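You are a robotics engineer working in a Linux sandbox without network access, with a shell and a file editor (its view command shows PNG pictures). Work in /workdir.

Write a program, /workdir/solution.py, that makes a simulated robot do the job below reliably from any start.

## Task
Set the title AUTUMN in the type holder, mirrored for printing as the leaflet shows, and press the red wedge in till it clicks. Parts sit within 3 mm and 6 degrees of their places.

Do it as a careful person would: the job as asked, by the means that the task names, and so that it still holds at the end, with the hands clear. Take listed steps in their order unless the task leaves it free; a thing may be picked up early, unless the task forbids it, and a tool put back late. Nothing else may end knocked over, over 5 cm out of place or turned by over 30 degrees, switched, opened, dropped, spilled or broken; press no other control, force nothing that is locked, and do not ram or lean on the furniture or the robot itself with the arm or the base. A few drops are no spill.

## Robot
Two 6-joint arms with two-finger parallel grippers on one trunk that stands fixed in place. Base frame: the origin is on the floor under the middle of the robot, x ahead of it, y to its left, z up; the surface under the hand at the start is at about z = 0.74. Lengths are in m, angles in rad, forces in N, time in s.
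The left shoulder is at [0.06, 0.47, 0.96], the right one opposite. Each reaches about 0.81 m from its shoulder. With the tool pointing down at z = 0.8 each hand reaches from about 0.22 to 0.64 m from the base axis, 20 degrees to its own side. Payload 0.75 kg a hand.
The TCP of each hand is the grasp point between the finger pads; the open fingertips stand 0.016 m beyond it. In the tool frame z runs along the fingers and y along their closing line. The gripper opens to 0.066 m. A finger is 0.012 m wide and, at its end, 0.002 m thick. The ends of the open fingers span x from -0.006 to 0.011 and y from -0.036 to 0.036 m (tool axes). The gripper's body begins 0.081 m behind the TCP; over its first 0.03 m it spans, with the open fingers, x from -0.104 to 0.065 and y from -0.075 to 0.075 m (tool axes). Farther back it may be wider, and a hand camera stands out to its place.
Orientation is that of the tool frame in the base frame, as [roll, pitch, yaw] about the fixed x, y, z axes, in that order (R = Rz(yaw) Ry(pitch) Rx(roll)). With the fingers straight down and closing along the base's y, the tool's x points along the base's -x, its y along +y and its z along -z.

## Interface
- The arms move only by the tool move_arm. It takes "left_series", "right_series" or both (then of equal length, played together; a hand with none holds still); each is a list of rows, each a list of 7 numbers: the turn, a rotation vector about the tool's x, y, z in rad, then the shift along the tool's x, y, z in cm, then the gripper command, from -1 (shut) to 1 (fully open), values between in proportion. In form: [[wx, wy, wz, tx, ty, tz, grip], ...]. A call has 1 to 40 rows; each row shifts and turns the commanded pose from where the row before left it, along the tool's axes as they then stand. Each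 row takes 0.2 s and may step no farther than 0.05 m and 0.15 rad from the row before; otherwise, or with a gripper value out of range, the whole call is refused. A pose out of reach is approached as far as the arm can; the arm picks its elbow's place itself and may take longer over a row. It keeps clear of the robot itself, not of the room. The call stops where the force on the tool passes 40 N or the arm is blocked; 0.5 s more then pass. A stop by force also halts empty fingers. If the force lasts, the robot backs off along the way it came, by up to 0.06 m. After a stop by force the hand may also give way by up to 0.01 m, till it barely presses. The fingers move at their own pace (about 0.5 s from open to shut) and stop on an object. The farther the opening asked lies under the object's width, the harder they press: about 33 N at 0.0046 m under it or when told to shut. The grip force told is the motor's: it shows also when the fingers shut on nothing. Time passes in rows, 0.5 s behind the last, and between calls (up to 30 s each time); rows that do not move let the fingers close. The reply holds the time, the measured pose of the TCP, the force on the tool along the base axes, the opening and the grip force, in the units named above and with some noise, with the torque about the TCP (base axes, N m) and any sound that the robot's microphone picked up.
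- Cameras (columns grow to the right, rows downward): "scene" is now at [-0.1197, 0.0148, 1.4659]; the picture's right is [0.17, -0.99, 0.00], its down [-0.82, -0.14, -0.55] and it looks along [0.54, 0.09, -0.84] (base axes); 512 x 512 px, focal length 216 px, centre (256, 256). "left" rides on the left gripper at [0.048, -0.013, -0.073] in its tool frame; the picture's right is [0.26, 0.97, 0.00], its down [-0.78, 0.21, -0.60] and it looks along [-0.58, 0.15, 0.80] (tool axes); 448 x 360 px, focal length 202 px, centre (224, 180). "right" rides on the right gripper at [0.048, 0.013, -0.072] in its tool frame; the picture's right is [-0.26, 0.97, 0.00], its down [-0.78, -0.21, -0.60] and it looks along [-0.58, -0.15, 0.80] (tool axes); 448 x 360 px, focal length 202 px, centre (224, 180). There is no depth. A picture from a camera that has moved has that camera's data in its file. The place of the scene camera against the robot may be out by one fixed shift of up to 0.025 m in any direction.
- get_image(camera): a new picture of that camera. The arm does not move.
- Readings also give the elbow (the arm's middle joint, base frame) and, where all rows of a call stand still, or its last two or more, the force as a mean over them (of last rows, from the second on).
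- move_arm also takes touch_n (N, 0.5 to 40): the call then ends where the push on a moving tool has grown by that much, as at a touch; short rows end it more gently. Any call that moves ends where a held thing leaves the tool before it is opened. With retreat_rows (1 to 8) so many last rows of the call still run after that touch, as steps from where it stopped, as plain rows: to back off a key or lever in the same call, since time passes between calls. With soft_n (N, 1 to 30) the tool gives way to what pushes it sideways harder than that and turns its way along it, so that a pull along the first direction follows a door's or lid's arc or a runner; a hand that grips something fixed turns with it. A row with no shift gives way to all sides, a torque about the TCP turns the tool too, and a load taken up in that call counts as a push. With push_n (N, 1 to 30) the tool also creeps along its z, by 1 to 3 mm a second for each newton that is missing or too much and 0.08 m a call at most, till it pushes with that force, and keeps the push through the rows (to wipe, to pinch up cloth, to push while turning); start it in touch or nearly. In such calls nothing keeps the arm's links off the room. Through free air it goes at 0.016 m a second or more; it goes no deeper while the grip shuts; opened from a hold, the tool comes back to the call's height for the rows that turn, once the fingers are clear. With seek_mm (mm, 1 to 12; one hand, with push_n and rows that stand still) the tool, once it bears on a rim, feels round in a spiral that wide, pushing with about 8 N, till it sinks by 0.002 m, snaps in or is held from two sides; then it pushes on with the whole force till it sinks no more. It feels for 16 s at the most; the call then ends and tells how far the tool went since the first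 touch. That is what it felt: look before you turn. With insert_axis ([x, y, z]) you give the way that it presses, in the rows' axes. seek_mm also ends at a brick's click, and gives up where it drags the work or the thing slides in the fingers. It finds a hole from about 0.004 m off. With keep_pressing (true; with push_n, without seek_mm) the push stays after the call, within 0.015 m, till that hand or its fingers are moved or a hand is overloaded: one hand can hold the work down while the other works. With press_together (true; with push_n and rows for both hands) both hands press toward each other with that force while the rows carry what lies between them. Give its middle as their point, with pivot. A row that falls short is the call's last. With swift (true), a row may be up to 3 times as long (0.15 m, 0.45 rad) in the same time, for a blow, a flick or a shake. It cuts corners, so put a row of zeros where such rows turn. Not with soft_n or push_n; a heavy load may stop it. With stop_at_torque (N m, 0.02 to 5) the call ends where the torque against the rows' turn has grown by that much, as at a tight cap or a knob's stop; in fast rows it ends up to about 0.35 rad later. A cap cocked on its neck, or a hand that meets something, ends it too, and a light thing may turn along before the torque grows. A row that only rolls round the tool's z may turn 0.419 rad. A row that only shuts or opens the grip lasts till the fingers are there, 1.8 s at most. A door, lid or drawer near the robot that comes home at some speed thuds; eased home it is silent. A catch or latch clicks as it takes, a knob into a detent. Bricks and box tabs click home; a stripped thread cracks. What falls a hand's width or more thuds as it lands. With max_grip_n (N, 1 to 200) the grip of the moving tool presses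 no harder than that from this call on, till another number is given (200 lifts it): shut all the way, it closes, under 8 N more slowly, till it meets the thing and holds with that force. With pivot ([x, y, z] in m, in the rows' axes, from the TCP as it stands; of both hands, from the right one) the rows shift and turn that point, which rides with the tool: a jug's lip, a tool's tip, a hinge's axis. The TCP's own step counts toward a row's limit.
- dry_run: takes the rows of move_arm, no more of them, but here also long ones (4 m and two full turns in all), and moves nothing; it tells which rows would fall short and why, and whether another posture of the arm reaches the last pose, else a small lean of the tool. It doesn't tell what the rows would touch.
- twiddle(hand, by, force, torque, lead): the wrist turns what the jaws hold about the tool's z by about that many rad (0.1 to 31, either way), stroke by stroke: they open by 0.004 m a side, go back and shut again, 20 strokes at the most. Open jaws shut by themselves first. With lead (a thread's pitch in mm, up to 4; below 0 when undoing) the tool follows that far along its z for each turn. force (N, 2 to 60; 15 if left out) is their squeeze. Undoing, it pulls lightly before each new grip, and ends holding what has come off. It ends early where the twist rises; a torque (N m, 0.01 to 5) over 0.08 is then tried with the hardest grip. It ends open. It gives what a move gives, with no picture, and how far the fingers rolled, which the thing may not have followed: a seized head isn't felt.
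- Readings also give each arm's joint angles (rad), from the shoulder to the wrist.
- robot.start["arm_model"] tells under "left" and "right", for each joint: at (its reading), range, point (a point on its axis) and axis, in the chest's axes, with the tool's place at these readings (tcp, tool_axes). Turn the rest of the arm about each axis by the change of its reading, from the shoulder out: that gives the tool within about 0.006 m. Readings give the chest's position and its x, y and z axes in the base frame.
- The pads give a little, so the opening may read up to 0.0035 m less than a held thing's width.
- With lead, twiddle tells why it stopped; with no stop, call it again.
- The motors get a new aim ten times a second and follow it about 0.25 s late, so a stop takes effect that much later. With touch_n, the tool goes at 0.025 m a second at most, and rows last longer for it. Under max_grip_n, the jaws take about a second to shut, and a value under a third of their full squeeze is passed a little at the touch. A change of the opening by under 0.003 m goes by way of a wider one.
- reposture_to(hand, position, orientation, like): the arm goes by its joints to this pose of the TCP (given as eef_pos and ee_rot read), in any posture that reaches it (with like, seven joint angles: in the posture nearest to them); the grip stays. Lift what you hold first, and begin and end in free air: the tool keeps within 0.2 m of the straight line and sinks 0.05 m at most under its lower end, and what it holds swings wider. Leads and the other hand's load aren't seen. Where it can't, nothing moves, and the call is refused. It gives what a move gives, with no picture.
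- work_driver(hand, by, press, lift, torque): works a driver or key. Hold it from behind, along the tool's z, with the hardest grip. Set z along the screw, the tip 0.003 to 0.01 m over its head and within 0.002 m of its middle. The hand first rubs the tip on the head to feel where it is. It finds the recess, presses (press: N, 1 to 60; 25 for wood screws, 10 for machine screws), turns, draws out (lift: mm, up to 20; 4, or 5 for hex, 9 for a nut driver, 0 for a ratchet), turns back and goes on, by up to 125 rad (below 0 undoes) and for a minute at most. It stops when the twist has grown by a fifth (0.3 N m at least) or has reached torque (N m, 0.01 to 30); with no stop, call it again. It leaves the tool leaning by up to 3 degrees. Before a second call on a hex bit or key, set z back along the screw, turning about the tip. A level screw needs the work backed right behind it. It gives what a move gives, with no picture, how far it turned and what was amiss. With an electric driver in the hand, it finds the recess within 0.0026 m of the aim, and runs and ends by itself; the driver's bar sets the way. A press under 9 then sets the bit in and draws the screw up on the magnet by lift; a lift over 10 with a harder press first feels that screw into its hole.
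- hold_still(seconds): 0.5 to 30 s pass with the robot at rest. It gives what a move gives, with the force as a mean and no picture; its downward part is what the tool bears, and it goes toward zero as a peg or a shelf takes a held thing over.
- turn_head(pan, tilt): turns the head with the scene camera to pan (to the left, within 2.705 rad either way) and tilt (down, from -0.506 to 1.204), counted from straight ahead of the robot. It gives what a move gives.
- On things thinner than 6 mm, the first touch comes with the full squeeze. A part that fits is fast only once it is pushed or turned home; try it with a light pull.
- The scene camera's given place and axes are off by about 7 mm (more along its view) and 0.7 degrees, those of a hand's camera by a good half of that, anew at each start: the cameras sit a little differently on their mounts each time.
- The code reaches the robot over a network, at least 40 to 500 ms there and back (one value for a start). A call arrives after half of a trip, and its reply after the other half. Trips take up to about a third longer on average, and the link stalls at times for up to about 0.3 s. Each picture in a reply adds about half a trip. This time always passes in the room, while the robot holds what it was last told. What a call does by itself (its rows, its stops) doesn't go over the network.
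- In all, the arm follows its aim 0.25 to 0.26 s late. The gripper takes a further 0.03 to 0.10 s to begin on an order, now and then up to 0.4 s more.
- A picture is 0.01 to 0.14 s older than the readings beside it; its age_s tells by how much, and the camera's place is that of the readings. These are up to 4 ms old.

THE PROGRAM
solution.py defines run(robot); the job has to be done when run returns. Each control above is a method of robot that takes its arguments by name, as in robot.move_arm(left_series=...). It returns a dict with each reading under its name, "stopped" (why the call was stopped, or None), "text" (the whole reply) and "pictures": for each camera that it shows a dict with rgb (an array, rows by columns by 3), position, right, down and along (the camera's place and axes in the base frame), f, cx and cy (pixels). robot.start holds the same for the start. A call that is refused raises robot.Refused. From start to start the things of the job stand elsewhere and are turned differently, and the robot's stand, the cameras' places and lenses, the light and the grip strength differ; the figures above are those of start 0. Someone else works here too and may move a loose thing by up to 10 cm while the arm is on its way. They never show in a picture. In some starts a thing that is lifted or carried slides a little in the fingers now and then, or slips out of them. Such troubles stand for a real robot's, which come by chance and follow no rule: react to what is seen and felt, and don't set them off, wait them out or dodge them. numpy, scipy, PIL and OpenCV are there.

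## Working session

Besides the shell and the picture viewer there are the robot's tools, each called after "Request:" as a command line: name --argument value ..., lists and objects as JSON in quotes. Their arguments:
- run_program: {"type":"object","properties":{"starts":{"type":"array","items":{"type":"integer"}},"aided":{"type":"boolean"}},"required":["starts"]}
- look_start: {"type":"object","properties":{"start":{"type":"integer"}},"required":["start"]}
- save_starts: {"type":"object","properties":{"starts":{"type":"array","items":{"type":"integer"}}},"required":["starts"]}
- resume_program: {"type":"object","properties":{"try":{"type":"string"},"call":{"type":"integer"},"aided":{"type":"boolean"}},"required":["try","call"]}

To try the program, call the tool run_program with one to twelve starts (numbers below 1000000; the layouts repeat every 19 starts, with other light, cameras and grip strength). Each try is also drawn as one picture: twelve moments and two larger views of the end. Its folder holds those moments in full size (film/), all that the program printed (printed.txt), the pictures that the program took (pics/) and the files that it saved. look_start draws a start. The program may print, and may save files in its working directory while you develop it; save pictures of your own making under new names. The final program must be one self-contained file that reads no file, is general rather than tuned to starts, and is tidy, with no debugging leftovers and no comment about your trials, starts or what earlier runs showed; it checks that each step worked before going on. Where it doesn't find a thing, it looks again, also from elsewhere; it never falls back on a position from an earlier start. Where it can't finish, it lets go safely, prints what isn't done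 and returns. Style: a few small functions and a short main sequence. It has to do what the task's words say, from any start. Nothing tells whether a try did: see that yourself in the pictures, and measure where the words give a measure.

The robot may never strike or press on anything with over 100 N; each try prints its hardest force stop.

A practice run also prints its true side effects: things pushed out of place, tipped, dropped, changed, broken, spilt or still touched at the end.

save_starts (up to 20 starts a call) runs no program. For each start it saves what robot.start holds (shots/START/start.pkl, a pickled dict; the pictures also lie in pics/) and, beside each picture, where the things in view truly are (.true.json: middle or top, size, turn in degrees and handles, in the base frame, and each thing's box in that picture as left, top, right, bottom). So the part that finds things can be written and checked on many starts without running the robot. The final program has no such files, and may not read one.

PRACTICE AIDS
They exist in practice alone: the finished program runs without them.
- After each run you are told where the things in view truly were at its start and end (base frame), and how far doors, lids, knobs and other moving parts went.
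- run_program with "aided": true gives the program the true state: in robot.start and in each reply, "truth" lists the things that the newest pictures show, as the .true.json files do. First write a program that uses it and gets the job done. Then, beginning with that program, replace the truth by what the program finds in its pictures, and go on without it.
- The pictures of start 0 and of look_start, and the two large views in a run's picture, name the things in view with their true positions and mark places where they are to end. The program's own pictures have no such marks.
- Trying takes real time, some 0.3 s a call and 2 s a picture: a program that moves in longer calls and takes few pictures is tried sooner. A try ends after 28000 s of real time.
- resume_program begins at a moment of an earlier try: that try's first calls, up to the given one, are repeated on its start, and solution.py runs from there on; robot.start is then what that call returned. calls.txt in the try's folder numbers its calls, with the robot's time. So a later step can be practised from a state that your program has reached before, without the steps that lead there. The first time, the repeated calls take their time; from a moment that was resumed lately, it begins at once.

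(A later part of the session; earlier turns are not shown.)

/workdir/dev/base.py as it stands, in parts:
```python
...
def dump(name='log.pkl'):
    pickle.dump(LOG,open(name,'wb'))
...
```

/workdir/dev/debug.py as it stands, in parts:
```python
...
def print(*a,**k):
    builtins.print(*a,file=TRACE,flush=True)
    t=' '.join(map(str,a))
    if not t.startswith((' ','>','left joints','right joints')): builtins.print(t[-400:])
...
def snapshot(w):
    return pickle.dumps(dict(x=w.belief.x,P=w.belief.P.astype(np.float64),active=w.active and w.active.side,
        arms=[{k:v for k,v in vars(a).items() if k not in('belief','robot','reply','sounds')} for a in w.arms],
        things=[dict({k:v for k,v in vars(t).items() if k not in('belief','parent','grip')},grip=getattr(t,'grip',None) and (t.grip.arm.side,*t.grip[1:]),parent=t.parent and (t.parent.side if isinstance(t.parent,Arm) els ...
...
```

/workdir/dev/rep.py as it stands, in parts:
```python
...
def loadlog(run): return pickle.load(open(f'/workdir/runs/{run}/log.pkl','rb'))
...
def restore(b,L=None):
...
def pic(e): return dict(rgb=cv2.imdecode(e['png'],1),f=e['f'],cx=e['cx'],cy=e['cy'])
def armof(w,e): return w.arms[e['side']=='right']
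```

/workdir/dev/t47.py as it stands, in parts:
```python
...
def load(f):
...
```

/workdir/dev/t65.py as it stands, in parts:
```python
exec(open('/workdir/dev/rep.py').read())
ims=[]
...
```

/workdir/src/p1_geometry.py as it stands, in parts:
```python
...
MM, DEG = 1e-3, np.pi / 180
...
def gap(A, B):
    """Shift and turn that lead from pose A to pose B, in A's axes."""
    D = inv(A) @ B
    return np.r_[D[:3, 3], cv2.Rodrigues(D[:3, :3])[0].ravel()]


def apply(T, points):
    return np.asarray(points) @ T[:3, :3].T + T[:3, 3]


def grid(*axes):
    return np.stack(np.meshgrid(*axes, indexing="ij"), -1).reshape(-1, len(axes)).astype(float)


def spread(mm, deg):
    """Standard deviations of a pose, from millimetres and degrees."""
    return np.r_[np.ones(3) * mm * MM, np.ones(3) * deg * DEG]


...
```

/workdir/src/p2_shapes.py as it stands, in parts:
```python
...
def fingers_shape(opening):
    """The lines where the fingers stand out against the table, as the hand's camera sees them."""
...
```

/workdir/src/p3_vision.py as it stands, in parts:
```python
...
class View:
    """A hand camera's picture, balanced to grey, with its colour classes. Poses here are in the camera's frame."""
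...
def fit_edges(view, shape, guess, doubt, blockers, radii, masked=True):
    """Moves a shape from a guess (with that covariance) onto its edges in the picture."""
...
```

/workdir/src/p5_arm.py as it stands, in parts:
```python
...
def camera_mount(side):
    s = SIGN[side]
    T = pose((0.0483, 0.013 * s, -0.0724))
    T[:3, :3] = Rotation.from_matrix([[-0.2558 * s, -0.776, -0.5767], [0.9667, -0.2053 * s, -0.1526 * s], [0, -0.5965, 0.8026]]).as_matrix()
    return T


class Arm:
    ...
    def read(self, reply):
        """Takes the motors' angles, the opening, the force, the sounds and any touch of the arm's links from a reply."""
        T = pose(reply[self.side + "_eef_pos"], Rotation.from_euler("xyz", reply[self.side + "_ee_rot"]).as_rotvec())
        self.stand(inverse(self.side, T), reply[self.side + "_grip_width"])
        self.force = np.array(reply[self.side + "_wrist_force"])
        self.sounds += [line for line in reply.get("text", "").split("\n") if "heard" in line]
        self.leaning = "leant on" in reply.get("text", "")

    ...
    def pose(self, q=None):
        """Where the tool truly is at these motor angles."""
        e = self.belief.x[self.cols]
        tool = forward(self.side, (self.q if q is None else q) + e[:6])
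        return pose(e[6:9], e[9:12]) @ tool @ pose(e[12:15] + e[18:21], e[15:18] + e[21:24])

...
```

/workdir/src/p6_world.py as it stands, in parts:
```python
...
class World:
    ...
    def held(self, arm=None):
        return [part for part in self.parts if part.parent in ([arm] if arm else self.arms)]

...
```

```bash
cd /workdir; cat > dev/t66.py <<'EOF'
# collects pictures with empty fingers per start and arm
exec(open('/workdir/dev/rep.py').read())
import os
data={}
for f in sorted(glob.glob('runs/*/log.pkl')):
    run=f.split('/')[1]; start=run.split('start')[1]
    try:
        L=loadlog(run); log=L['log']
        if len(log)<30 or 'before' not in log[0]: continue
        out={}
        for e in log:
            w=restore(e['before']); arm=armof(w,e)
            if w.held(arm): continue
            d=out.setdefault(arm.side,dict(pics=[],run=run))
            if len(d['pics'])<14 and arm.opening>0.025:
                d['pics'].append(dict(png=e['png'],f=e['f'],cx=e['cx'],cy=e['cy'],opening=arm.opening,n=e['n'],x=w.belief.x[arm.mount_cols].copy()))
            d['last']=w.belief.x[arm.mount_cols].copy()
            if e['n']>90: break
        for s,d in out.items(): data[start,s]=d
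    except Exception as ex: print(run,repr(ex)[:80])
pickle.dump(data,open('dev/fingers.pkl','wb')); print(len(data))
for k,d in data.items(): print(k,d['run'][:3],len(d['pics']),[round(p['opening']*1e3) for p in d['pics']],(d['pics'][2]['x']/spread(1,1)).round(1),(d['last']/spread(1,1)).round(1))
EOF
python dev/t66.py
```

```text
003_start0 TypeError('list indices must be integers or slices, not str')
004_start12 TypeError('list indices must be integers or slices, not str')
006_start126 TypeError('list indices must be integers or slices, not str')
007_start50 TypeError('list indices must be integers or slices, not str')
008_start18 TypeError('list indices must be integers or slices, not str')
008_start31 TypeError('list indices must be integers or slices, not str')
008_start58 TypeError('list indices must be integers or slices, not str')
008_start63 TypeError('list indices must be integers or slices, not str')
102
('6', 'left') 015 14 [66, 50, 66, 46, 46, 40, 46, 46, 40, 46, 46, 40, 66, 66] [-3.7  3.9 12.5 -0.2  0.2 -0.2] [-3.8  4.  12.4 -0.2  0.3 -0.2]
('6', 'right') 015 8 [66, 50, 66, 46, 46, 66, 50, 66] [-1.4  2.7 -0.  -0.1  0.1  0.1] [-1.5  2.9 -0.2 -0.1  0.1  0.1]
('1', 'left') 017 14 [66, 50, 66, 46, 46, 40, 66, 50, 66, 66, 50, 66, 46, 46] [-1.6  1.6 -0.1  0.2 -0.2 -0. ] [-1.4  1.7 -0.2  0.2 -0.3  0. ]
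('1', 'right') 017 14 [66, 50, 66, 46, 46, 40, 46, 46, 40, 46, 46, 40, 46, 66] [-0.  -1.  -4.3  0.  -0.   0.1] [-0.  -1.2 -4.2 -0.1 -0.   0.2]
('12', 'left') 017 14 [66, 50, 66, 46, 46, 40, 46, 46, 40, 46, 46, 40, 46, 46] [-1.9 -0.3 -1.7  0.  -0.2  0.2] [-1.8 -0.3 -1.8  0.  -0.2  0.1]
('12', 'right') 017 9 [66, 50, 66, 39, 39, 46, 46, 46, 46] [-1.3 -1.1 14.7 -0.1 -0.1  0.1] [-1.3 -0.9 14.6  0.  -0.1  0.1]
('11', 'left') 017 14 [66, 50, 66, 66, 50, 66, 66, 46, 46, 40, 46, 46, 40, 46] [ 1.8  3.6 -5.9 -0.1  0.2 -0.1] [ 1.5  3.6 -5.9 -0.   0.4 -0.1]
('11', 'right') 017 14 [66, 50, 66, 66, 66, 66, 66, 66, 66, 66, 50, 66, 46, 46] [-0.1  4.7 -6.5 -0.4 -0.2 -0.2] [-0.   4.8 -6.6 -0.3 -0.2 -0.2]
('14', 'left') 017 14 [66, 50, 66, 46, 46, 40, 46, 46, 40, 37, 37, 46, 46, 40] [ 0.4 -1.8  2.5  0.1  0.1 -0.1] [ 0.4 -1.9  2.7  0.1  0.1 -0.1]
('14', 'right') 017 14 [66, 50, 66, 46, 46, 66, 66, 66, 50, 66, 66, 66, 50, 66] [ 4.8  2.  -0.7 -0.1  0.   0.3] [ 4.8  2.1 -0.7 -0.   0.1  0.3]
('2', 'left') 017 14 [66, 50, 66, 46, 66, 50, 66, 66, 41, 41, 66, 50, 66, 66] [ 0.3 -2.7 -4.3  0.   0.   0.1] [ 0.1 -2.7 -4.2  0.1  0.1  0.1]
('2', 'right') 017 14 [66, 50, 66, 66, 50, 66, 66, 46, 46, 40, 46, 46, 40, 66] [-1.3  1.4 -8.4 -0.   0.1  0.1] [-1.3  1.5 -8.4  0.1  0.1  0.1]
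('5', 'left') 017 14 [66, 50, 66, 46, 46, 40, 46, 46, 40, 66, 50, 66, 66, 50] [-0.3 -1.4 -2.5  0.1 -0.1  0.2] [-0.3 -1.1 -2.6  0.2 -0.1  0.2]
('5', 'right') 017 14 [66, 50, 66, 46, 66, 50, 66, 46, 66, 50, 66, 46, 66, 50] [-3.6  3.3  1.6 -0.2 -0.2  0.1] [-3.6  3.5  1.6 -0.1 -0.2  0.1]
('0', 'left') 018 14 [66, 50, 66, 41, 41, 46, 46, 40, 46, 46, 40, 46, 46, 40] [-1.5  5.4  6.4 -0.2 -0.1  0. ] [-1.5  5.3  6.4 -0.3 -0.1  0. ]
('0', 'right') 018 14 [66, 50, 66, 46, 46, 40, 46, 46, 40, 37, 37, 46, 46, 40] [ 1.2 -1.8  3.1 -0.  -0.1 -0.2] [ 1.3 -1.7  3.1  0.  -0.2 -0.3]
('10', 'left') 018 14 [66, 50, 66, 46, 66, 46, 46, 46, 46, 46, 46, 46, 46, 46] [ 0.9 -2.9  8.3 -0.   0.2 -0.3] [ 0.8 -2.9  8.3 -0.   0.2 -0.3]
('10', 'right') 018 14 [66, 50, 66, 46, 46, 40, 46, 46, 40, 46, 46, 40, 46, 46] [-0.8  2.3 -5.5 -0.2  0.1 -0.2] [-0.7  2.4 -5.5 -0.2  0.  -0.2]
('13', 'left') 018 11 [66, 50, 66, 46, 46, 46, 46, 46, 40, 43, 43] [ 1.5 -1.8  6.2  0.  -0.1  0.2] [ 1.7 -1.7  6.1  0.1 -0.2  0.2]
('13', 'right') 018 14 [66, 50, 66, 46, 46, 40, 46, 46, 40, 46, 46, 40, 46, 46] [ 0.9  4.   2.1 -0.3 -0.  -0.1] [ 1.   4.   2.2 -0.3 -0.  -0.1]
('3', 'left') 028 14 [66, 50, 66, 66, 50, 66, 46, 46, 66, 46, 46, 66, 40, 66] [ 1.5 -2.4 -5.8  0.  -0.1  0.2] [ 1.5 -2.2 -5.8  0.2 -0.1  0.2]
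('3', 'right') 028 14 [66, 50, 66, 46, 66, 50, 66, 46, 46, 66, 46, 46, 66, 66] [-3.3 -2.5  0.4  0.2 -0.2  0.2] [-3.4 -2.5  0.4  0.2 -0.1  0.2]
('4', 'left') 018 14 [66, 50, 66, 41, 41, 41, 41, 46, 46, 40, 46, 46, 40, 46] [-2.5  5.8 -1.2 -0.  -0.1 -0.2] [-2.4  5.7 -1.2 -0.  -0.2 -0.2]
('4', 'right') 018 14 [66, 50, 66, 46, 46, 46, 40, 46, 46, 40, 46, 46, 40, 46] [-1.7 -0.8 -2.9 -0.2  0.   0.1] [-1.6 -0.7 -2.9 -0.2 -0.   0.1]
('7', 'left') 018 14 [66, 50, 66, 46, 66, 66, 66, 50, 66, 46, 46, 40, 46, 46] [-0.2  0.9 -5.3 -0.1  0.1  0.2] [-0.2  0.7 -5.3 -0.2  0.1  0.2]
('7', 'right') 018 14 [66, 50, 66, 66, 66, 66, 66, 66, 50, 66, 46, 46, 40, 46] [ 0.6 -2.8  2.6 -0.2  0.  -0.4] [ 0.7 -2.8  2.6 -0.2 -0.  -0.4]
('8', 'left') 018 12 [66, 50, 66, 39, 39, 46, 66, 66, 50, 66, 46, 46] [ 1.1  1.4 -5.3 -0.2  0.1 -0.1] [ 0.8  1.4 -5.  -0.1  0.2 -0.2]
('8', 'right') 018 14 [66, 50, 66, 41, 41, 39, 39, 40, 46, 46, 40, 46, 46, 40] [-2.   0.7  0.7 -0.  -0.6  0.4] [-1.9  0.7  0.7 -0.1 -0.7  0.4]
('9', 'left') 019 14 [66, 50, 66, 46, 46, 66, 46, 46, 66, 46, 46, 66, 40, 66] [ 0.  -0.5 -0.1  0.1 -0.1  0.1] [ 0.1 -0.6 -0.   0.1 -0.2  0.1]
('9', 'right') 019 8 [66, 50, 66, 46, 37, 37, 46, 46] [ 0.3 -4.5 -4.8  0.1  0.1  0.1] [ 0.3 -4.6 -4.8  0.1  0.1  0.1]
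('1022', 'left') 021 14 [66, 50, 66, 66, 50, 66, 66, 50, 66, 66, 50, 66, 66, 66] [-3.9 -0.5  2.4  0.1 -0.2  0. ] [-3.5  0.6  1.7  0.5 -0.4  0.4]
('1022', 'right') 021 14 [66, 50, 66, 46, 46, 66, 50, 66, 46, 66, 50, 66, 46, 46] [-0.6 -0.9  4.3 -0.  -0.1  0.2] [-0.8 -0.7  4.2  0.1 -0.   0.1]
('147768', 'left') 019 14 [66, 50, 66, 46, 46, 66, 46, 46, 66, 46, 46, 66, 46, 46] [-0.4  0.7  3.  -0.2 -0.1 -0.3] [-0.5  0.6  3.  -0.3 -0.  -0.3]
('147768', 'right') 019 14 [66, 50, 66, 46, 46, 39, 39, 46, 46, 66, 66, 46, 46, 66] [-0.9 -0.5  3.   0.4  0.1  0.1] [-0.8 -0.4  3.   0.4  0.   0.1]
('18998', 'left') 019 12 [66, 50, 66, 41, 41, 46, 46, 46, 46, 66, 40, 66] [  0.8   5.3 -10.7  -0.2   0.2  -0.3] [  0.5   4.8 -10.   -0.2   0.2  -0.5]
('18998', 'right') 019 14 [66, 50, 66, 66, 46, 46, 66, 46, 46, 66, 46, 46, 66, 46] [-1.6  1.2 -1.2 -0.1 -0.5  0.3] [-1.6  1.2 -1.2 -0.1 -0.5  0.3]
('380001', 'left') 030 10 [66, 50, 66, 46, 46, 66, 46, 46, 66, 66] [ 0.6 -0.3 -0.   0.3 -0.1 -0.1] [ 0.5 -0.2 -0.1  0.3 -0.1 -0.1]
('380001', 'right') 030 14 [66, 50, 66, 46, 46, 66, 46, 46, 66, 46, 46, 66, 46, 46] [1.4 4.  2.3 0.3 0.2 0.3] [1.5 4.1 2.2 0.3 0.1 0.3]
('4025', 'left') 022 14 [66, 50, 66, 46, 46, 66, 46, 46, 66, 46, 46, 66, 46, 46] [-3.3  4.5  9.9 -0.1  0.   0.2] [-3.4  4.5  9.8 -0.1  0.1  0.3]
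('4025', 'right') 022 11 [66, 50, 66, 41, 41, 46, 46, 46, 46, 66, 66] [ 2.7  4.5 -7.5  0.   0.1  0.1] [ 2.8  4.5 -7.6  0.1  0.1  0.1]
('57037', 'left') 019 14 [66, 50, 66, 46, 66, 66, 66, 50, 66, 46, 46, 46, 46, 66] [ 0.6 -1.7  7.7 -0.2 -0.  -0.1] [ 0.8 -1.8  7.6 -0.2 -0.2 -0.1]
('57037', 'right') 019 14 [66, 50, 66, 66, 66, 66, 66, 66, 66, 66, 50, 66, 46, 46] [ 1.7  5.8  2.6 -0.3 -0.1  0. ] [ 1.9  5.8  2.6 -0.3 -0.2 -0. ]
('767678', 'left') 021 14 [66, 50, 66, 46, 46, 66, 50, 66, 66, 66, 66, 66, 66, 42] [-1.3  2.  -5.3 -0.2  0.2 -0.2] [-1.4  2.2 -5.4 -0.1  0.2 -0.2]
('767678', 'right') 021 14 [66, 50, 66, 66, 50, 66, 46, 46, 66, 46, 46, 66, 46, 46] [ 3.1 -0.7 -4.1 -0.1 -0.1  0.1] [ 3.  -0.6 -4.2 -0.  -0.1  0.1]
('2001', 'left') 022 14 [66, 50, 66, 46, 46, 66, 46, 46, 66, 46, 46, 66, 46, 46] [-3.2  0.5 -5.9 -0.  -0.3  0.1] [-3.3  0.5 -5.8 -0.  -0.3  0.1]
('2001', 'right') 022 6 [66, 50, 66, 46, 46, 66] [ 0.2  1.6  2.4 -0.1 -0.4  0.4] [ 0.2  1.6  2.4 -0.  -0.5  0.4]
('2002', 'left') 022 14 [66, 50, 66, 46, 46, 66, 46, 46, 66, 46, 46, 66, 46, 46] [-6.7 -0.6 -3.9  0.2 -0.3 -0. ] [-6.7 -0.6 -4.   0.2 -0.4 -0. ]
('2002', 'right') 022 12 [66, 50, 66, 46, 46, 66, 46, 46, 66, 46, 46, 66] [-3.5  0.3 -1.6  0.1 -0.4  0. ] [-3.6  0.2 -1.6  0.1 -0.3  0. ]
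('2003', 'left') 022 14 [66, 50, 66, 46, 46, 39, 38, 30, 30, 66, 50, 66, 46, 46] [-1.7 -2.  16.7 -0.  -0.1  0.3] [-0.9 -0.6 15.8  0.5 -0.3  1. ]
('2003', 'right') 022 14 [66, 50, 66, 46, 46, 66, 46, 46, 66, 46, 46, 66, 46, 46] [ 0.2  1.7 -0.5 -0.  -0.2  0.2] [ 0.2  1.7 -0.5 -0.  -0.2  0.2]
('2004', 'left') 022 14 [66, 50, 66, 46, 46, 66, 46, 46, 66, 46, 46, 66, 39, 39] [-4.9  2.7 -0.1 -0.2  0.1 -0. ] [-4.7  2.6 -0.1 -0.2 -0.  -0.1]
('2004', 'right') 022 7 [66, 50, 66, 46, 46, 66, 66] [ 0.   5.3  5.3 -0.4 -0.4 -0.1] [-0.   5.3  5.3 -0.4 -0.4 -0.1]
('2005', 'left') 022 14 [66, 50, 66, 46, 46, 46, 66, 50, 66, 39, 39, 46, 46, 46] [ 2.1  2.7 -4.3 -0.1  0.2 -0.3] [ 2.1  2.8 -4.4 -0.   0.3 -0.3]
('2005', 'right') 022 14 [66, 50, 66, 46, 46, 66, 66, 50, 66, 66, 46, 46, 66, 46] [ 0.8 -0.7 -2.  -0.   0.2  0. ] [ 0.9 -0.6 -2.1  0.1  0.2  0. ]
('2006', 'left') 030 14 [66, 50, 66, 46, 46, 66, 46, 46, 66, 46, 46, 66, 46, 46] [-1.2 -1.1 -2.   0.1  0.1 -0.3] [-1.2 -1.1 -2.2  0.1  0.1 -0.3]
('2006', 'right') 030 14 [66, 50, 66, 46, 46, 46, 46, 46, 46, 46, 46, 66, 66, 66] [ 0.7  5.5 -4.1 -0.3  0.1 -0. ] [ 0.6  5.5 -4.1 -0.3  0.1 -0. ]
('2007', 'left') 022 14 [66, 50, 66, 46, 46, 66, 46, 46, 66, 46, 46, 66, 66, 50] [-1.9  2.2 -4.2 -0.1  0.  -0. ] [-2.   2.3 -4.1 -0.1  0.1 -0. ]
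('2007', 'right') 022 11 [66, 50, 66, 46, 66, 50, 66, 39, 39, 46, 46] [ 3.5  3.5  2.   0.  -0.1  0.3] [ 3.6  3.8  2.   0.2 -0.2  0.3]
('2008', 'left') 023 14 [66, 50, 66, 46, 46, 46, 46, 46, 66, 66, 66, 50, 66, 66] [ 3.9  4.9 -5.9 -0.1  0.3  0.1] [ 4.   5.2 -6.1  0.1  0.2  0.2]
('2008', 'right') 023 14 [66, 50, 66, 46, 46, 46, 46, 66, 50, 66, 46, 46, 66, 46] [ 1.8 -0.2 -5.6 -0.2  0.   0.4] [ 1.6 -0.1 -5.6 -0.1  0.1  0.4]
('2009', 'left') 023 14 [66, 50, 66, 46, 46, 66, 50, 66, 46, 46, 66, 46, 46, 66] [ 3.2 -3.  10.4  0.2  0.1  0.3] [ 3.2 -3.  10.6  0.3  0.1  0.3]
('2009', 'right') 023 14 [66, 50, 66, 66, 50, 66, 66, 50, 66, 66, 50, 66, 46, 46] [ 1.8  1.4  5.9 -0.2  0.1  0. ] [ 1.7  1.6  5.9 -0.1  0.1 -0. ]
('2010', 'left') 024 14 [66, 50, 66, 66, 50, 66, 39, 39, 66, 50, 66, 46, 46, 66] [ 0.1 -1.8  0.3 -0.   0.2  0.1] [-0.1 -2.1  0.7 -0.   0.2  0. ]
('2010', 'right') 024 14 [66, 50, 66, 46, 46, 66, 46, 46, 66, 46, 66, 50, 66, 66] [-3.2 -5.1 -2.7 -0.  -0.1  0.2] [-3.3 -5.1 -2.6  0.  -0.1  0.1]
('2011', 'left') 029 14 [66, 50, 66, 46, 46, 66, 46, 46, 66, 46, 46, 66, 46, 46] [-2.9 -2.  -1.4  0.1 -0.1  0.2] [-2.8 -2.  -1.4  0.1 -0.3  0.2]
('2011', 'right') 029 12 [66, 50, 66, 46, 46, 46, 46, 46, 46, 66, 66, 66] [-2.1 -1.4 -0.8  0.3  0.2 -0.1] [-2.1 -1.4 -0.9  0.3  0.3 -0.1]
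('2012', 'left') 029 14 [66, 50, 66, 46, 46, 66, 43, 43, 66, 46, 46, 66, 40, 66] [-2.3  0.5  3.9 -0.2 -0.1 -0.1] [-2.3  0.2  4.4 -0.3 -0.1 -0.2]
('2012', 'right') 029 14 [66, 50, 66, 66, 41, 41, 46, 46, 66, 46, 46, 66, 46, 46] [ 2.4  1.6 -7.5 -0.1  0.1 -0.3] [ 2.2  1.6 -7.6 -0.1  0.3 -0.2]
('2013', 'left') 024 14 [66, 50, 66, 46, 46, 66, 50, 66, 66, 46, 46, 66, 66, 46] [-0.7  0.3 -1.6  0.   0.1  0.1] [-1.1  0.1 -1.1  0.1  0.2 -0.1]
('2013', 'right') 024 14 [66, 50, 66, 46, 46, 66, 46, 46, 66, 46, 46, 66, 46, 46] [ 0.6  0.4  5.8 -0.1  0.   0.5] [ 0.5  0.4  5.8 -0.1  0.   0.4]
('2014', 'left') 024 14 [66, 50, 66, 46, 46, 66, 50, 66, 66, 46, 46, 66, 46, 46] [4.3 1.6 8.  0.1 0.3 0.1] [4.4 1.6 8.  0.1 0.3 0.1]
('2014', 'right') 024 14 [66, 50, 66, 46, 46, 66, 46, 46, 66, 50, 66, 66, 66, 66] [ 2.7  5.3 -2.1 -0.4  0.1  0.1] [ 2.6  5.4 -2.3 -0.3  0.1  0.1]
('2015', 'left') 030 9 [66, 50, 66, 46, 46, 66, 46, 46, 66] [-0.2  2.2  5.7 -0.3 -0.2 -0.1] [-0.1  2.2  5.6 -0.3 -0.3 -0. ]
('2015', 'right') 030 14 [66, 50, 66, 46, 46, 66, 46, 46, 66, 46, 46, 66, 46, 46] [ 2.  -0.4  1.3  0.   0.  -0. ] [ 2.1 -0.4  1.3  0.  -0.  -0. ]
('2016', 'left') 024 14 [66, 50, 66, 46, 46, 66, 50, 66, 66, 66, 66, 66, 66, 66] [ 0.7  4.4 -2.5 -0.5  0.1 -0.3] [ 0.7  4.4 -2.5 -0.4  0.2 -0.3]
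('2016', 'right') 024 14 [66, 50, 66, 66, 50, 66, 39, 39, 66, 46, 46, 66, 40, 66] [ 2.4  6.   6.3 -0.5  0.  -0.2] [ 2.5  6.   6.3 -0.5 -0.  -0.2]
('2017', 'left') 024 14 [66, 50, 66, 66, 50, 66, 66, 66, 66, 66, 66, 50, 66, 66] [ 0.   1.9 -1.9 -0.2 -0.1  0.1] [ 0.4  2.3 -2.   0.  -0.3  0.1]
('2017', 'right') 024 14 [66, 50, 66, 46, 46, 66, 46, 46, 66, 46, 46, 66, 46, 46] [ 4.8  1.5  0.2  0.  -0.3  0.1] [ 4.9  1.6  0.1  0.1 -0.4  0.2]
('2018', 'left') 024 14 [66, 50, 66, 46, 46, 46, 46, 66, 40, 66, 46, 46, 66, 50] [ 1.   5.3  3.7 -0.4  0.2  0.1] [ 1.   5.3  3.7 -0.4  0.1  0.1]
('2018', 'right') 024 14 [66, 50, 66, 46, 46, 66, 46, 46, 66, 46, 46, 66, 66, 50] [ 4.8  1.4 -5.7 -0.4 -0.2 -0.2] [ 4.6  1.5 -5.8 -0.3 -0.  -0.2]
('2019', 'left') 030 14 [66, 50, 66, 46, 46, 66, 46, 46, 66, 46, 46, 66, 46, 46] [ 2.1 -1.   2.5  0.1 -0.1 -0.1] [ 2.1 -1.   2.4  0.  -0.1 -0.2]
('2019', 'right') 030 12 [66, 50, 66, 46, 46, 39, 39, 46, 46, 66, 46, 46] [ 3.  -6.2  3.9  0.3  0.   0.2] [ 3.  -6.3  3.9  0.3  0.1  0.2]
('2020', 'left') 025 14 [66, 50, 66, 46, 46, 66, 46, 46, 66, 46, 46, 66, 46, 46] [-2.8  0.7  6.5 -0.1 -0.2 -0.1] [-2.9  0.8  6.5 -0.1 -0.2 -0.1]
('2020', 'right') 025 6 [66, 50, 66, 46, 46, 66] [-2.9 -2.4  1.8  0.2 -0.   0.1] [-2.9 -2.4  1.8  0.2  0.   0.1]
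('2021', 'left') 025 14 [66, 50, 66, 46, 66, 50, 66, 46, 46, 66, 46, 46, 66, 46] [-3.6  3.   2.2 -0.1 -0.3 -0.4] [-3.4  3.1  2.1 -0.1 -0.4 -0.4]
('2021', 'right') 025 14 [66, 50, 66, 66, 50, 66, 46, 46, 66, 46, 46, 66, 46, 46] [ 0.7  2.   1.  -0.1  0.4  0.3] [ 0.6  2.1  1.  -0.   0.5  0.3]
('2022', 'left') 025 9 [66, 50, 66, 46, 46, 46, 46, 46, 46] [-5.4 -1.4 11.3 -0.  -0.4 -0. ] [-5.1 -0.7 10.7  0.3 -0.4  0.3]
('2022', 'right') 025 14 [66, 50, 66, 46, 46, 66, 46, 46, 66, 46, 46, 66, 46, 46] [-3.3 -0.4 -7.9 -0.1 -0.   0.1] [-3.4 -0.5 -7.8 -0.2  0.   0.1]
('2023', 'left') 025 14 [66, 50, 66, 46, 46, 66, 46, 46, 66, 46, 46, 66, 39, 39] [-4.3 -1.  -3.8  0.1  0.1  0. ] [-4.3 -1.  -3.9  0.1 -0.  -0. ]
('2023', 'right') 025 8 [66, 50, 66, 46, 46, 46, 46, 66] [ 2.6 -0.8  0.8  0.2 -0.   0.3] [ 2.6 -0.8  0.7  0.2 -0.   0.3]
('2024', 'left') 025 14 [66, 50, 66, 46, 46, 46, 46, 46, 46, 46, 46, 66, 46, 46] [ 4.7 -1.4 -3.   0.1  0.2 -0.1] [ 4.8 -1.5 -3.   0.1  0.2 -0.1]
('2024', 'right') 025 14 [66, 50, 66, 46, 46, 66, 46, 46, 66, 46, 46, 66, 46, 46] [-0.5 -2.8 -6.2 -0.1 -0.1  0.1] [-0.3 -2.8 -6.2 -0.1 -0.1  0.1]
('2025', 'left') 030 14 [66, 50, 66, 46, 46, 66, 46, 46, 66, 46, 66, 50, 66, 46] [-6.3 -3.  -4.2 -0.1 -0.4 -0.2] [-5.8 -2.9 -4.7 -0.1 -0.9 -0.2]
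('2025', 'right') 030 14 [66, 50, 66, 46, 46, 46, 46, 66, 50, 66, 66, 37, 37, 46] [-1.8 -0.5  3.1 -0.1 -0.1  0.4] [-1.9 -0.4  3.1 -0.1 -0.   0.4]
('2026', 'left') 025 14 [66, 50, 66, 46, 46, 66, 46, 46, 66, 46, 46, 66, 46, 46] [ 1.2  1.8 -0.3 -0.   0.   0.6] [ 1.2  1.8 -0.3 -0.   0.   0.6]
('2026', 'right') 025 7 [66, 50, 66, 46, 46, 46, 46] [ 1.9  2.6 -9.5 -0.1 -0.   0.1] [ 1.9  2.7 -9.5 -0.  -0.   0.1]
('2027', 'left') 025 14 [66, 50, 66, 46, 46, 66, 46, 66, 50, 66, 66, 43, 43, 66] [ 1.3 -2.2 -3.7  0.1  0.  -0.1] [ 1.5 -2.  -3.8  0.3 -0.1 -0. ]
('2027', 'right') 025 14 [66, 50, 66, 46, 46, 66, 46, 46, 66, 46, 46, 66, 46, 46] [ 0.5  4.1  4.5 -0.1 -0.  -0. ] [ 0.4  4.1  4.6 -0.1 -0.  -0. ]
('2028', 'left') 029 14 [66, 50, 66, 46, 46, 66, 46, 46, 66, 66, 43, 43, 66, 66] [-4.2  1.1 -3.9  0.1 -0.1 -0.4] [-4.2  1.  -4.   0.1 -0.2 -0.5]
('2028', 'right') 029 14 [66, 50, 66, 46, 46, 46, 46, 66, 46, 46, 46, 46, 66, 46] [-2.6  3.3 -0.8 -0.3 -0.1  0.1] [-2.5  3.3 -0.7 -0.2 -0.2  0.1]
('655802', 'left') 030 11 [66, 50, 66, 46, 46, 46, 46, 66, 46, 46, 66] [-3.6 -2.1  6.2 -0.2 -0.1  0.3] [-2.4 -0.8  4.5  0.1 -0.5  0.8]
('655802', 'right') 030 14 [66, 50, 66, 66, 66, 46, 46, 66, 46, 46, 66, 46, 46, 66] [ 2.4  0.3 -3.6 -0.2 -0.   0. ] [ 2.4  0.4 -3.7 -0.2 -0.   0. ]
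```

```bash
cd /workdir; cat > dev/t67.py <<'EOF'
# reference mounts from all pictures with empty fingers
exec(open('/workdir/dev/rep.py').read())
data=pickle.load(open('dev/fingers.pkl','rb'))
from multiprocessing import Pool
def job(k):
    d=data[k]; nominal=camera_mount(k[1]); views=[(View(pic(p)),fingers_shape(p['opening'])) for p in d['pics']]
    guess=inv(nominal); wide=np.diag(spread((3,3,7),0.45)**2); tight=np.diag(spread(0.5,0.3)**2)
    cands=[]
    for v,s in views[:8]:
        for sh in grid((0,-4,4),(0,-4,4),(0,-8,8))*MM:
            f=fit_edges(v,s,pose(sh)@guess,wide,[],(14,10,6,3,2,2))
            if f.matched>0.6 and all(norm(gap(c,f.pose)[:3])>1.5*MM for c in cands): cands.append(f.pose)
    sc=[]
    for c in cands:
        fs=[fit_edges(v,s,c,tight,[],(2,2,2)) for v,s in views]; sc.append((np.mean([f.matched for f in fs]),c,fs))
    sc.sort(key=lambda a:-a[0]); m,c,fs=sc[0]
    for it in range(2):
        fs=[fit_edges(v,s,c,wide,[],(3,2,2)) for v,s in views]
        good=[f for f in fs if f.matched>0.8] or fs
        g=np.median([gap(nominal,inv(f.pose)) for f in good],0); c=inv(nominal@pose(g[:3],g[3:]))
    return k,g,m,[round(f.matched,2) for f in fs]
with Pool(2) as P: R=P.map(job,list(data))
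ref={k:g for k,g,_,_ in R}; pickle.dump(ref,open('dev/fingers_ref.pkl','wb'))
def tips(k,g):
    T=camera_mount(k[1])@pose(g[:3],g[3:]); return apply(inv(T),(0.002,0,0.016))
for k,g,m,ms in R:
    e=(tips(k,data[k]['pics'][2]['x'])-tips(k,g))*1e3
    print(k,(g/spread(1,1)).round(1),'%.2f'%m,'err',e.round(1),'BAD' if norm(e)>1.5 else '',ms[:6])
EOF
time python dev/t67.py > dev/t67.txt; grep -c . dev/t67.txt; grep BAD dev/t67.txt | sed 's/np.float64//g'; sed 's/np.float64//g' dev/t67.txt | head -30
```

```text
102
('1022', 'left') [-1.7  2.5 -9.1  0.   0.2 -0.1] 0.70 err [  2.8   3.  -11.5] BAD [(0.6), (0.59), (0.59), (0.59), (0.85), (0.86)]
('2003', 'left') [1.3 1.6 5.9 0.1 0.1 0.4] 0.75 err [  3.5   3.3 -10.9] BAD [(0.58), (0.91), (0.58), (0.64), (0.55), (0.72)]
('2022', 'left') [-2.8  2.  -0.4  0.  -0.2 -0.2] 0.70 err [  2.8   3.3 -11.7] BAD [(0.42), (1.0), (0.6), (0.62), (0.53), (0.93)]
('655802', 'left') [-0.9  1.2 -5.2 -0.1  0.   0.3] 0.75 err [  3.    3.2 -11.5] BAD [(0.59), (0.8), (0.58), (0.49), (0.52), (1.0)]
('6', 'left') [-3.9  3.9 12.6 -0.2  0.3 -0.2] 0.76 err [0.  0.  0.1]  [(0.84), (0.96), (1.0), (0.66), (0.61), (0.65)]
('6', 'right') [-1.5  2.8 -0.3 -0.1  0.1  0.1] 0.89 err [-0.   0.1 -0.3]  [(1.0), (1.0), (0.96), (0.8), (0.64), (0.93)]
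('1', 'left') [-1.6  1.7 -0.2  0.2 -0.2 -0. ] 0.77 err [-0.1  0.1 -0. ]  [(0.42), (0.8), (0.66), (0.77), (0.88), (0.8)]
('1', 'right') [-0.  -1.  -4.3  0.  -0.   0.2] 0.88 err [ 0.  0. -0.]  [(0.79), (0.91), (0.92), (0.82), (0.72), (0.8)]
('12', 'left') [-1.8 -0.3 -1.7  0.1 -0.2  0.1] 0.78 err [-0. -0.  0.]  [(0.86), (0.91), (0.9), (0.83), (0.87), (0.97)]
('12', 'right') [-1.3 -1.1 14.6 -0.1 -0.1  0.2] 0.80 err [-0. -0. -0.]  [(1.0), (0.87), (0.92), (0.75), (0.79), (0.67)]
('11', 'left') [ 1.5  3.8 -5.9  0.1  0.4 -0.1] 0.84 err [-0.1 -0.1 -0.1]  [(0.65), (0.7), (0.72), (0.72), (0.97), (0.92)]
('11', 'right') [-0.1  4.9 -6.8 -0.3 -0.2 -0.2] 0.95 err [-0.   0.1 -0.3]  [(1.0), (1.0), (1.0), (1.0), (0.82), (0.91)]
('14', 'left') [ 0.4 -1.9  2.7  0.1  0.1 -0.2] 0.80 err [-0.  -0.1  0.2]  [(0.69), (0.93), (0.48), (0.73), (0.91), (0.9)]
('14', 'right') [ 5.   2.1 -0.8 -0.1 -0.1  0.4] 0.88 err [ 0.   0.  -0.1]  [(1.0), (0.92), (0.97), (0.9), (0.33), (1.0)]
('2', 'left') [ 0.1 -2.8 -4.   0.1  0.1  0.1] 0.82 err [-0.1 -0.2  0.3]  [(0.69), (0.78), (0.62), (0.83), (0.72), (1.0)]
('2', 'right') [-1.3  1.5 -8.4  0.   0.1  0.2] 0.77 err [-0.   0.  -0.1]  [(1.0), (0.86), (0.93), (0.89), (0.93), (0.89)]
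('5', 'left') [-0.3 -1.2 -2.6  0.2 -0.2  0.2] 0.80 err [-0.  -0.  -0.1]  [(0.6), (0.67), (0.62), (0.97), (0.97), (0.86)]
('5', 'right') [-3.7  3.4  1.6 -0.2 -0.1  0.1] 0.90 err [-0.  0. -0.]  [(0.96), (0.86), (0.94), (0.67), (0.93), (0.86)]
('0', 'left') [-1.5  5.5  6.3 -0.2 -0.1 -0. ] 0.94 err [-0.1  0.  -0.1]  [(0.86), (1.0), (0.82), (1.0), (1.0), (0.83)]
('0', 'right') [ 1.4 -1.7  3.   0.1 -0.2 -0.3] 0.87 err [ 0.  -0.  -0.1]  [(0.93), (0.81), (0.96), (0.69), (0.76), (0.82)]
('10', 'left') [ 0.9 -2.8  8.2  0.   0.2 -0.3] 0.90 err [-0.  -0.  -0.1]  [(0.8), (1.0), (0.82), (0.81), (0.74), (0.87)]
('10', 'right') [-0.8  2.4 -5.5 -0.1  0.1 -0.3] 0.86 err [-0.   0.  -0.1]  [(1.0), (0.93), (1.0), (1.0), (1.0), (0.93)]
('13', 'left') [ 1.8 -1.6  6.3  0.1 -0.3  0.2] 0.89 err [0. 0. 0.]  [(0.59), (0.73), (0.95), (1.0), (0.86), (0.68)]
('13', 'right') [ 0.9  4.1  2.4 -0.2  0.  -0.1] 0.77 err [-0.  -0.   0.2]  [(0.89), (0.8), (0.91), (0.61), (0.67), (0.73)]
('3', 'left') [ 1.3 -2.5 -5.9 -0.  -0.   0.2] 0.73 err [-0.1  0.  -0.1]  [(0.42), (0.68), (0.72), (0.42), (0.85), (0.87)]
('3', 'right') [-3.4 -2.7  0.4  0.1 -0.1  0.3] 0.71 err [ 0.1 -0.   0. ]  [(0.93), (0.89), (0.86), (0.65), (0.93), (0.89)]
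('4', 'left') [-2.3  5.9 -1.3  0.  -0.2 -0.2] 0.84 err [-0.   0.  -0.1]  [(0.83), (0.95), (0.86), (0.73), (0.91), (0.63)]
('4', 'right') [-1.7 -0.6 -3.  -0.1  0.   0.1] 0.79 err [-0.  -0.  -0.1]  [(1.0), (0.96), (1.0), (0.93), (0.89), (0.64)]
('7', 'left') [-0.1  0.8 -5.3 -0.1  0.1  0.2] 0.85 err [ 0. -0.  0.]  [(0.8), (0.92), (0.91), (1.0), (0.49), (1.0)]
('7', 'right') [ 0.7 -2.7  2.5 -0.2 -0.  -0.4] 0.89 err [-0.   0.  -0.1]  [(0.97), (0.96), (0.96), (0.96), (0.79), (1.0)]
('8', 'left') [ 1.1  1.4 -4.9 -0.1  0.1 -0.1] 0.68 err [-0.1 -0.2  0.4]  [(0.38), (0.9), (0.67), (0.77), (0.95), (0.43)]
('8', 'right') [-2.   0.8  0.8 -0.  -0.6  0.4] 0.80 err [-0.  0.  0.]  [(0.93), (0.76), (0.95), (0.88), (0.74), (0.59)]
('9', 'left') [ 0.1 -0.6 -0.   0.1 -0.1  0.1] 0.79 err [ 0.  -0.   0.1]  [(0.77), (0.82), (0.82), (0.9), (0.91), (0.62)]
('9', 'right') [ 0.4 -4.7 -4.6  0.1  0.1  0.1] 0.87 err [ 0.  -0.1  0.3]  [(1.0), (0.92), (0.96), (0.7), (1.0), (1.0)]
real	1m12.588s
user	2m20.072s
sys	0m1.561s
```

```bash
cd /workdir; cat > dev/t68.py <<'EOF'
# margins of joint calibration on the overview shots
exec(open('/workdir/dev/rep.py').read())
data=pickle.load(open('dev/fingers.pkl','rb')); ref=pickle.load(open('dev/fingers_ref.pkl','rb'))
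from multiprocessing import Pool
def job(k):
    d=data[k]; nominal=camera_mount(k[1]); views=[(View(pic(p)),fingers_shape(p['opening'])) for p in d['pics'][:3]]
    both=copy.copy(views[0][0]); both.rgb=np.maximum(views[0][0].rgb,views[2][0].rgb); views.append((both,views[0][1]))
    true=inv(nominal@pose(ref[k][:3],ref[k][3:]))
    guess=inv(nominal); wide=np.diag(spread((2.5,2.5,7),0.4)**2); tight=np.diag(spread(0.3,0.1)**2)
    cands=[]
    for j,(v,s) in enumerate(views):
        for sh in grid((0,-4,4),(0,-4,4),(0,-8,8))*MM:
            f=fit_edges(v,s,pose(sh)@guess,wide,[],(14,10,6,3,2,2))
            if f.matched>0.4: cands.append((j,f.matched,norm(gap(true,f.pose)[:3])*1e3,[fit_edges(v2,s2,f.pose,tight,[],(2,2)).matched for v2,s2 in views]))
    return k,cands
with Pool(2) as P: R=dict(P.map(job,list(data)))
pickle.dump(R,open('dev/t68.pkl','wb'))
EOF
time python dev/t68.py; cat > dev/t69.py <<'EOF'
import pickle,numpy as np
R=pickle.load(open('dev/t68.pkl','rb'))
for name,src,use in (('all',(0,1,2,3),(0,1,2,3)),('three',(0,1,2),(0,1,2)),('1+both',(1,3),(1,3)),('1',(1,),(1,)),('both',(3,),(3,))):
    out=[]
    for k,c in R.items():
        c=[(np.mean([m[j] for j in use]),e) for j0,_,e,m in c if j0 in src]
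        t=max([s for s,e in c if e<2.5],default=0); f=max([(s,e) for s,e in c if e>=2.5],default=(0,0))
        out.append((round(t-f[0],2),round(t,2),round(f[1],1),k))
    out.sort(); print(name,[(float(a),float(b),float(c),d[0]+d[1][0]) for a,b,c,d in out[:9]])
EOF
python dev/t69.py
```

```text
all [(-0.0, 0.59, 3.6, '1022l'), (0.01, 0.6, 2.7, '2010l'), (0.01, 0.71, 2.6, '18998l'), (0.04, 0.91, 7.8, '2008r'), (0.05, 0.64, 6.0, '655802l'), (0.05, 0.66, 12.1, '2003l'), (0.05, 0.7, 2.5, '2012l'), (0.06, 0.59, 12.6, '2017l'), (0.06, 0.67, 12.9, '2022l')]
three [(-0.0, 0.59, 3.3, '1022l'), (0.01, 0.6, 2.7, '2010l'), (0.02, 0.73, 2.6, '18998l'), (0.02, 0.87, 7.8, '2008r'), (0.04, 0.62, 11.9, '2008l'), (0.04, 0.71, 2.5, '2012l'), (0.05, 0.57, 12.6, '2017l'), (0.05, 0.88, 7.0, '2017r'), (0.05, 0.91, 7.8, '2012r')]
1+both [(-0.0, 0.59, 3.6, '1022l'), (0.01, 0.6, 2.7, '2010l'), (0.02, 0.91, 8.1, '2014r'), (0.04, 0.91, 7.9, '2012r'), (0.06, 0.91, 7.0, '2023l'), (0.06, 0.92, 7.9, '2024r'), (0.06, 0.95, 7.8, '655802r'), (0.07, 0.93, 7.3, '2017r'), (0.07, 0.96, 8.7, '10r')]
1 [(-0.07, 0.82, 7.0, '2012r'), (-0.04, 0.8, 6.7, '2028l'), (-0.01, 0.58, 2.7, '2010l'), (-0.0, 0.59, 3.2, '1022l'), (0.0, 0.89, 7.3, '655802r'), (0.04, 0.81, 6.9, '2005r'), (0.04, 0.92, 6.7, '14r'), (0.05, 0.93, 6.8, '767678r'), (0.06, 0.85, 7.6, '767678l')]
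both [(-0.67, 0.0, 12.2, '2003l'), (-0.03, 0.67, 2.7, '18998l'), (-0.02, 0.59, 12.8, '655802l'), (-0.01, 0.6, 11.8, '2010l'), (-0.01, 0.6, 12.5, '1022l'), (-0.01, 0.61, 12.8, '2022l'), (0.01, 0.69, 3.3, '14l'), (0.04, 0.7, 4.0, '8l'), (0.05, 0.66, 3.0, '2012l')]
real	0m55.695s
user	1m46.570s
sys	0m0.582s
```

```bash
cd /workdir; python - <<'EOF'
exec(open('/workdir/dev/rep.py').read())
data=pickle.load(open('dev/fingers.pkl','rb'))
rows=[]
for k in (('655802','left'),('2022','left'),('1022','left'),('2003','left'),('2003','right')):
    rows.append(np.hstack([(255*(pic(p)['rgb']/255.)**0.7).astype(np.uint8) for p in data[k]['pics'][:4]]))
cv2.imwrite('pics/a.png',np.vstack(rows)[...,::-1])
EOF
```

```text
(no output)
```

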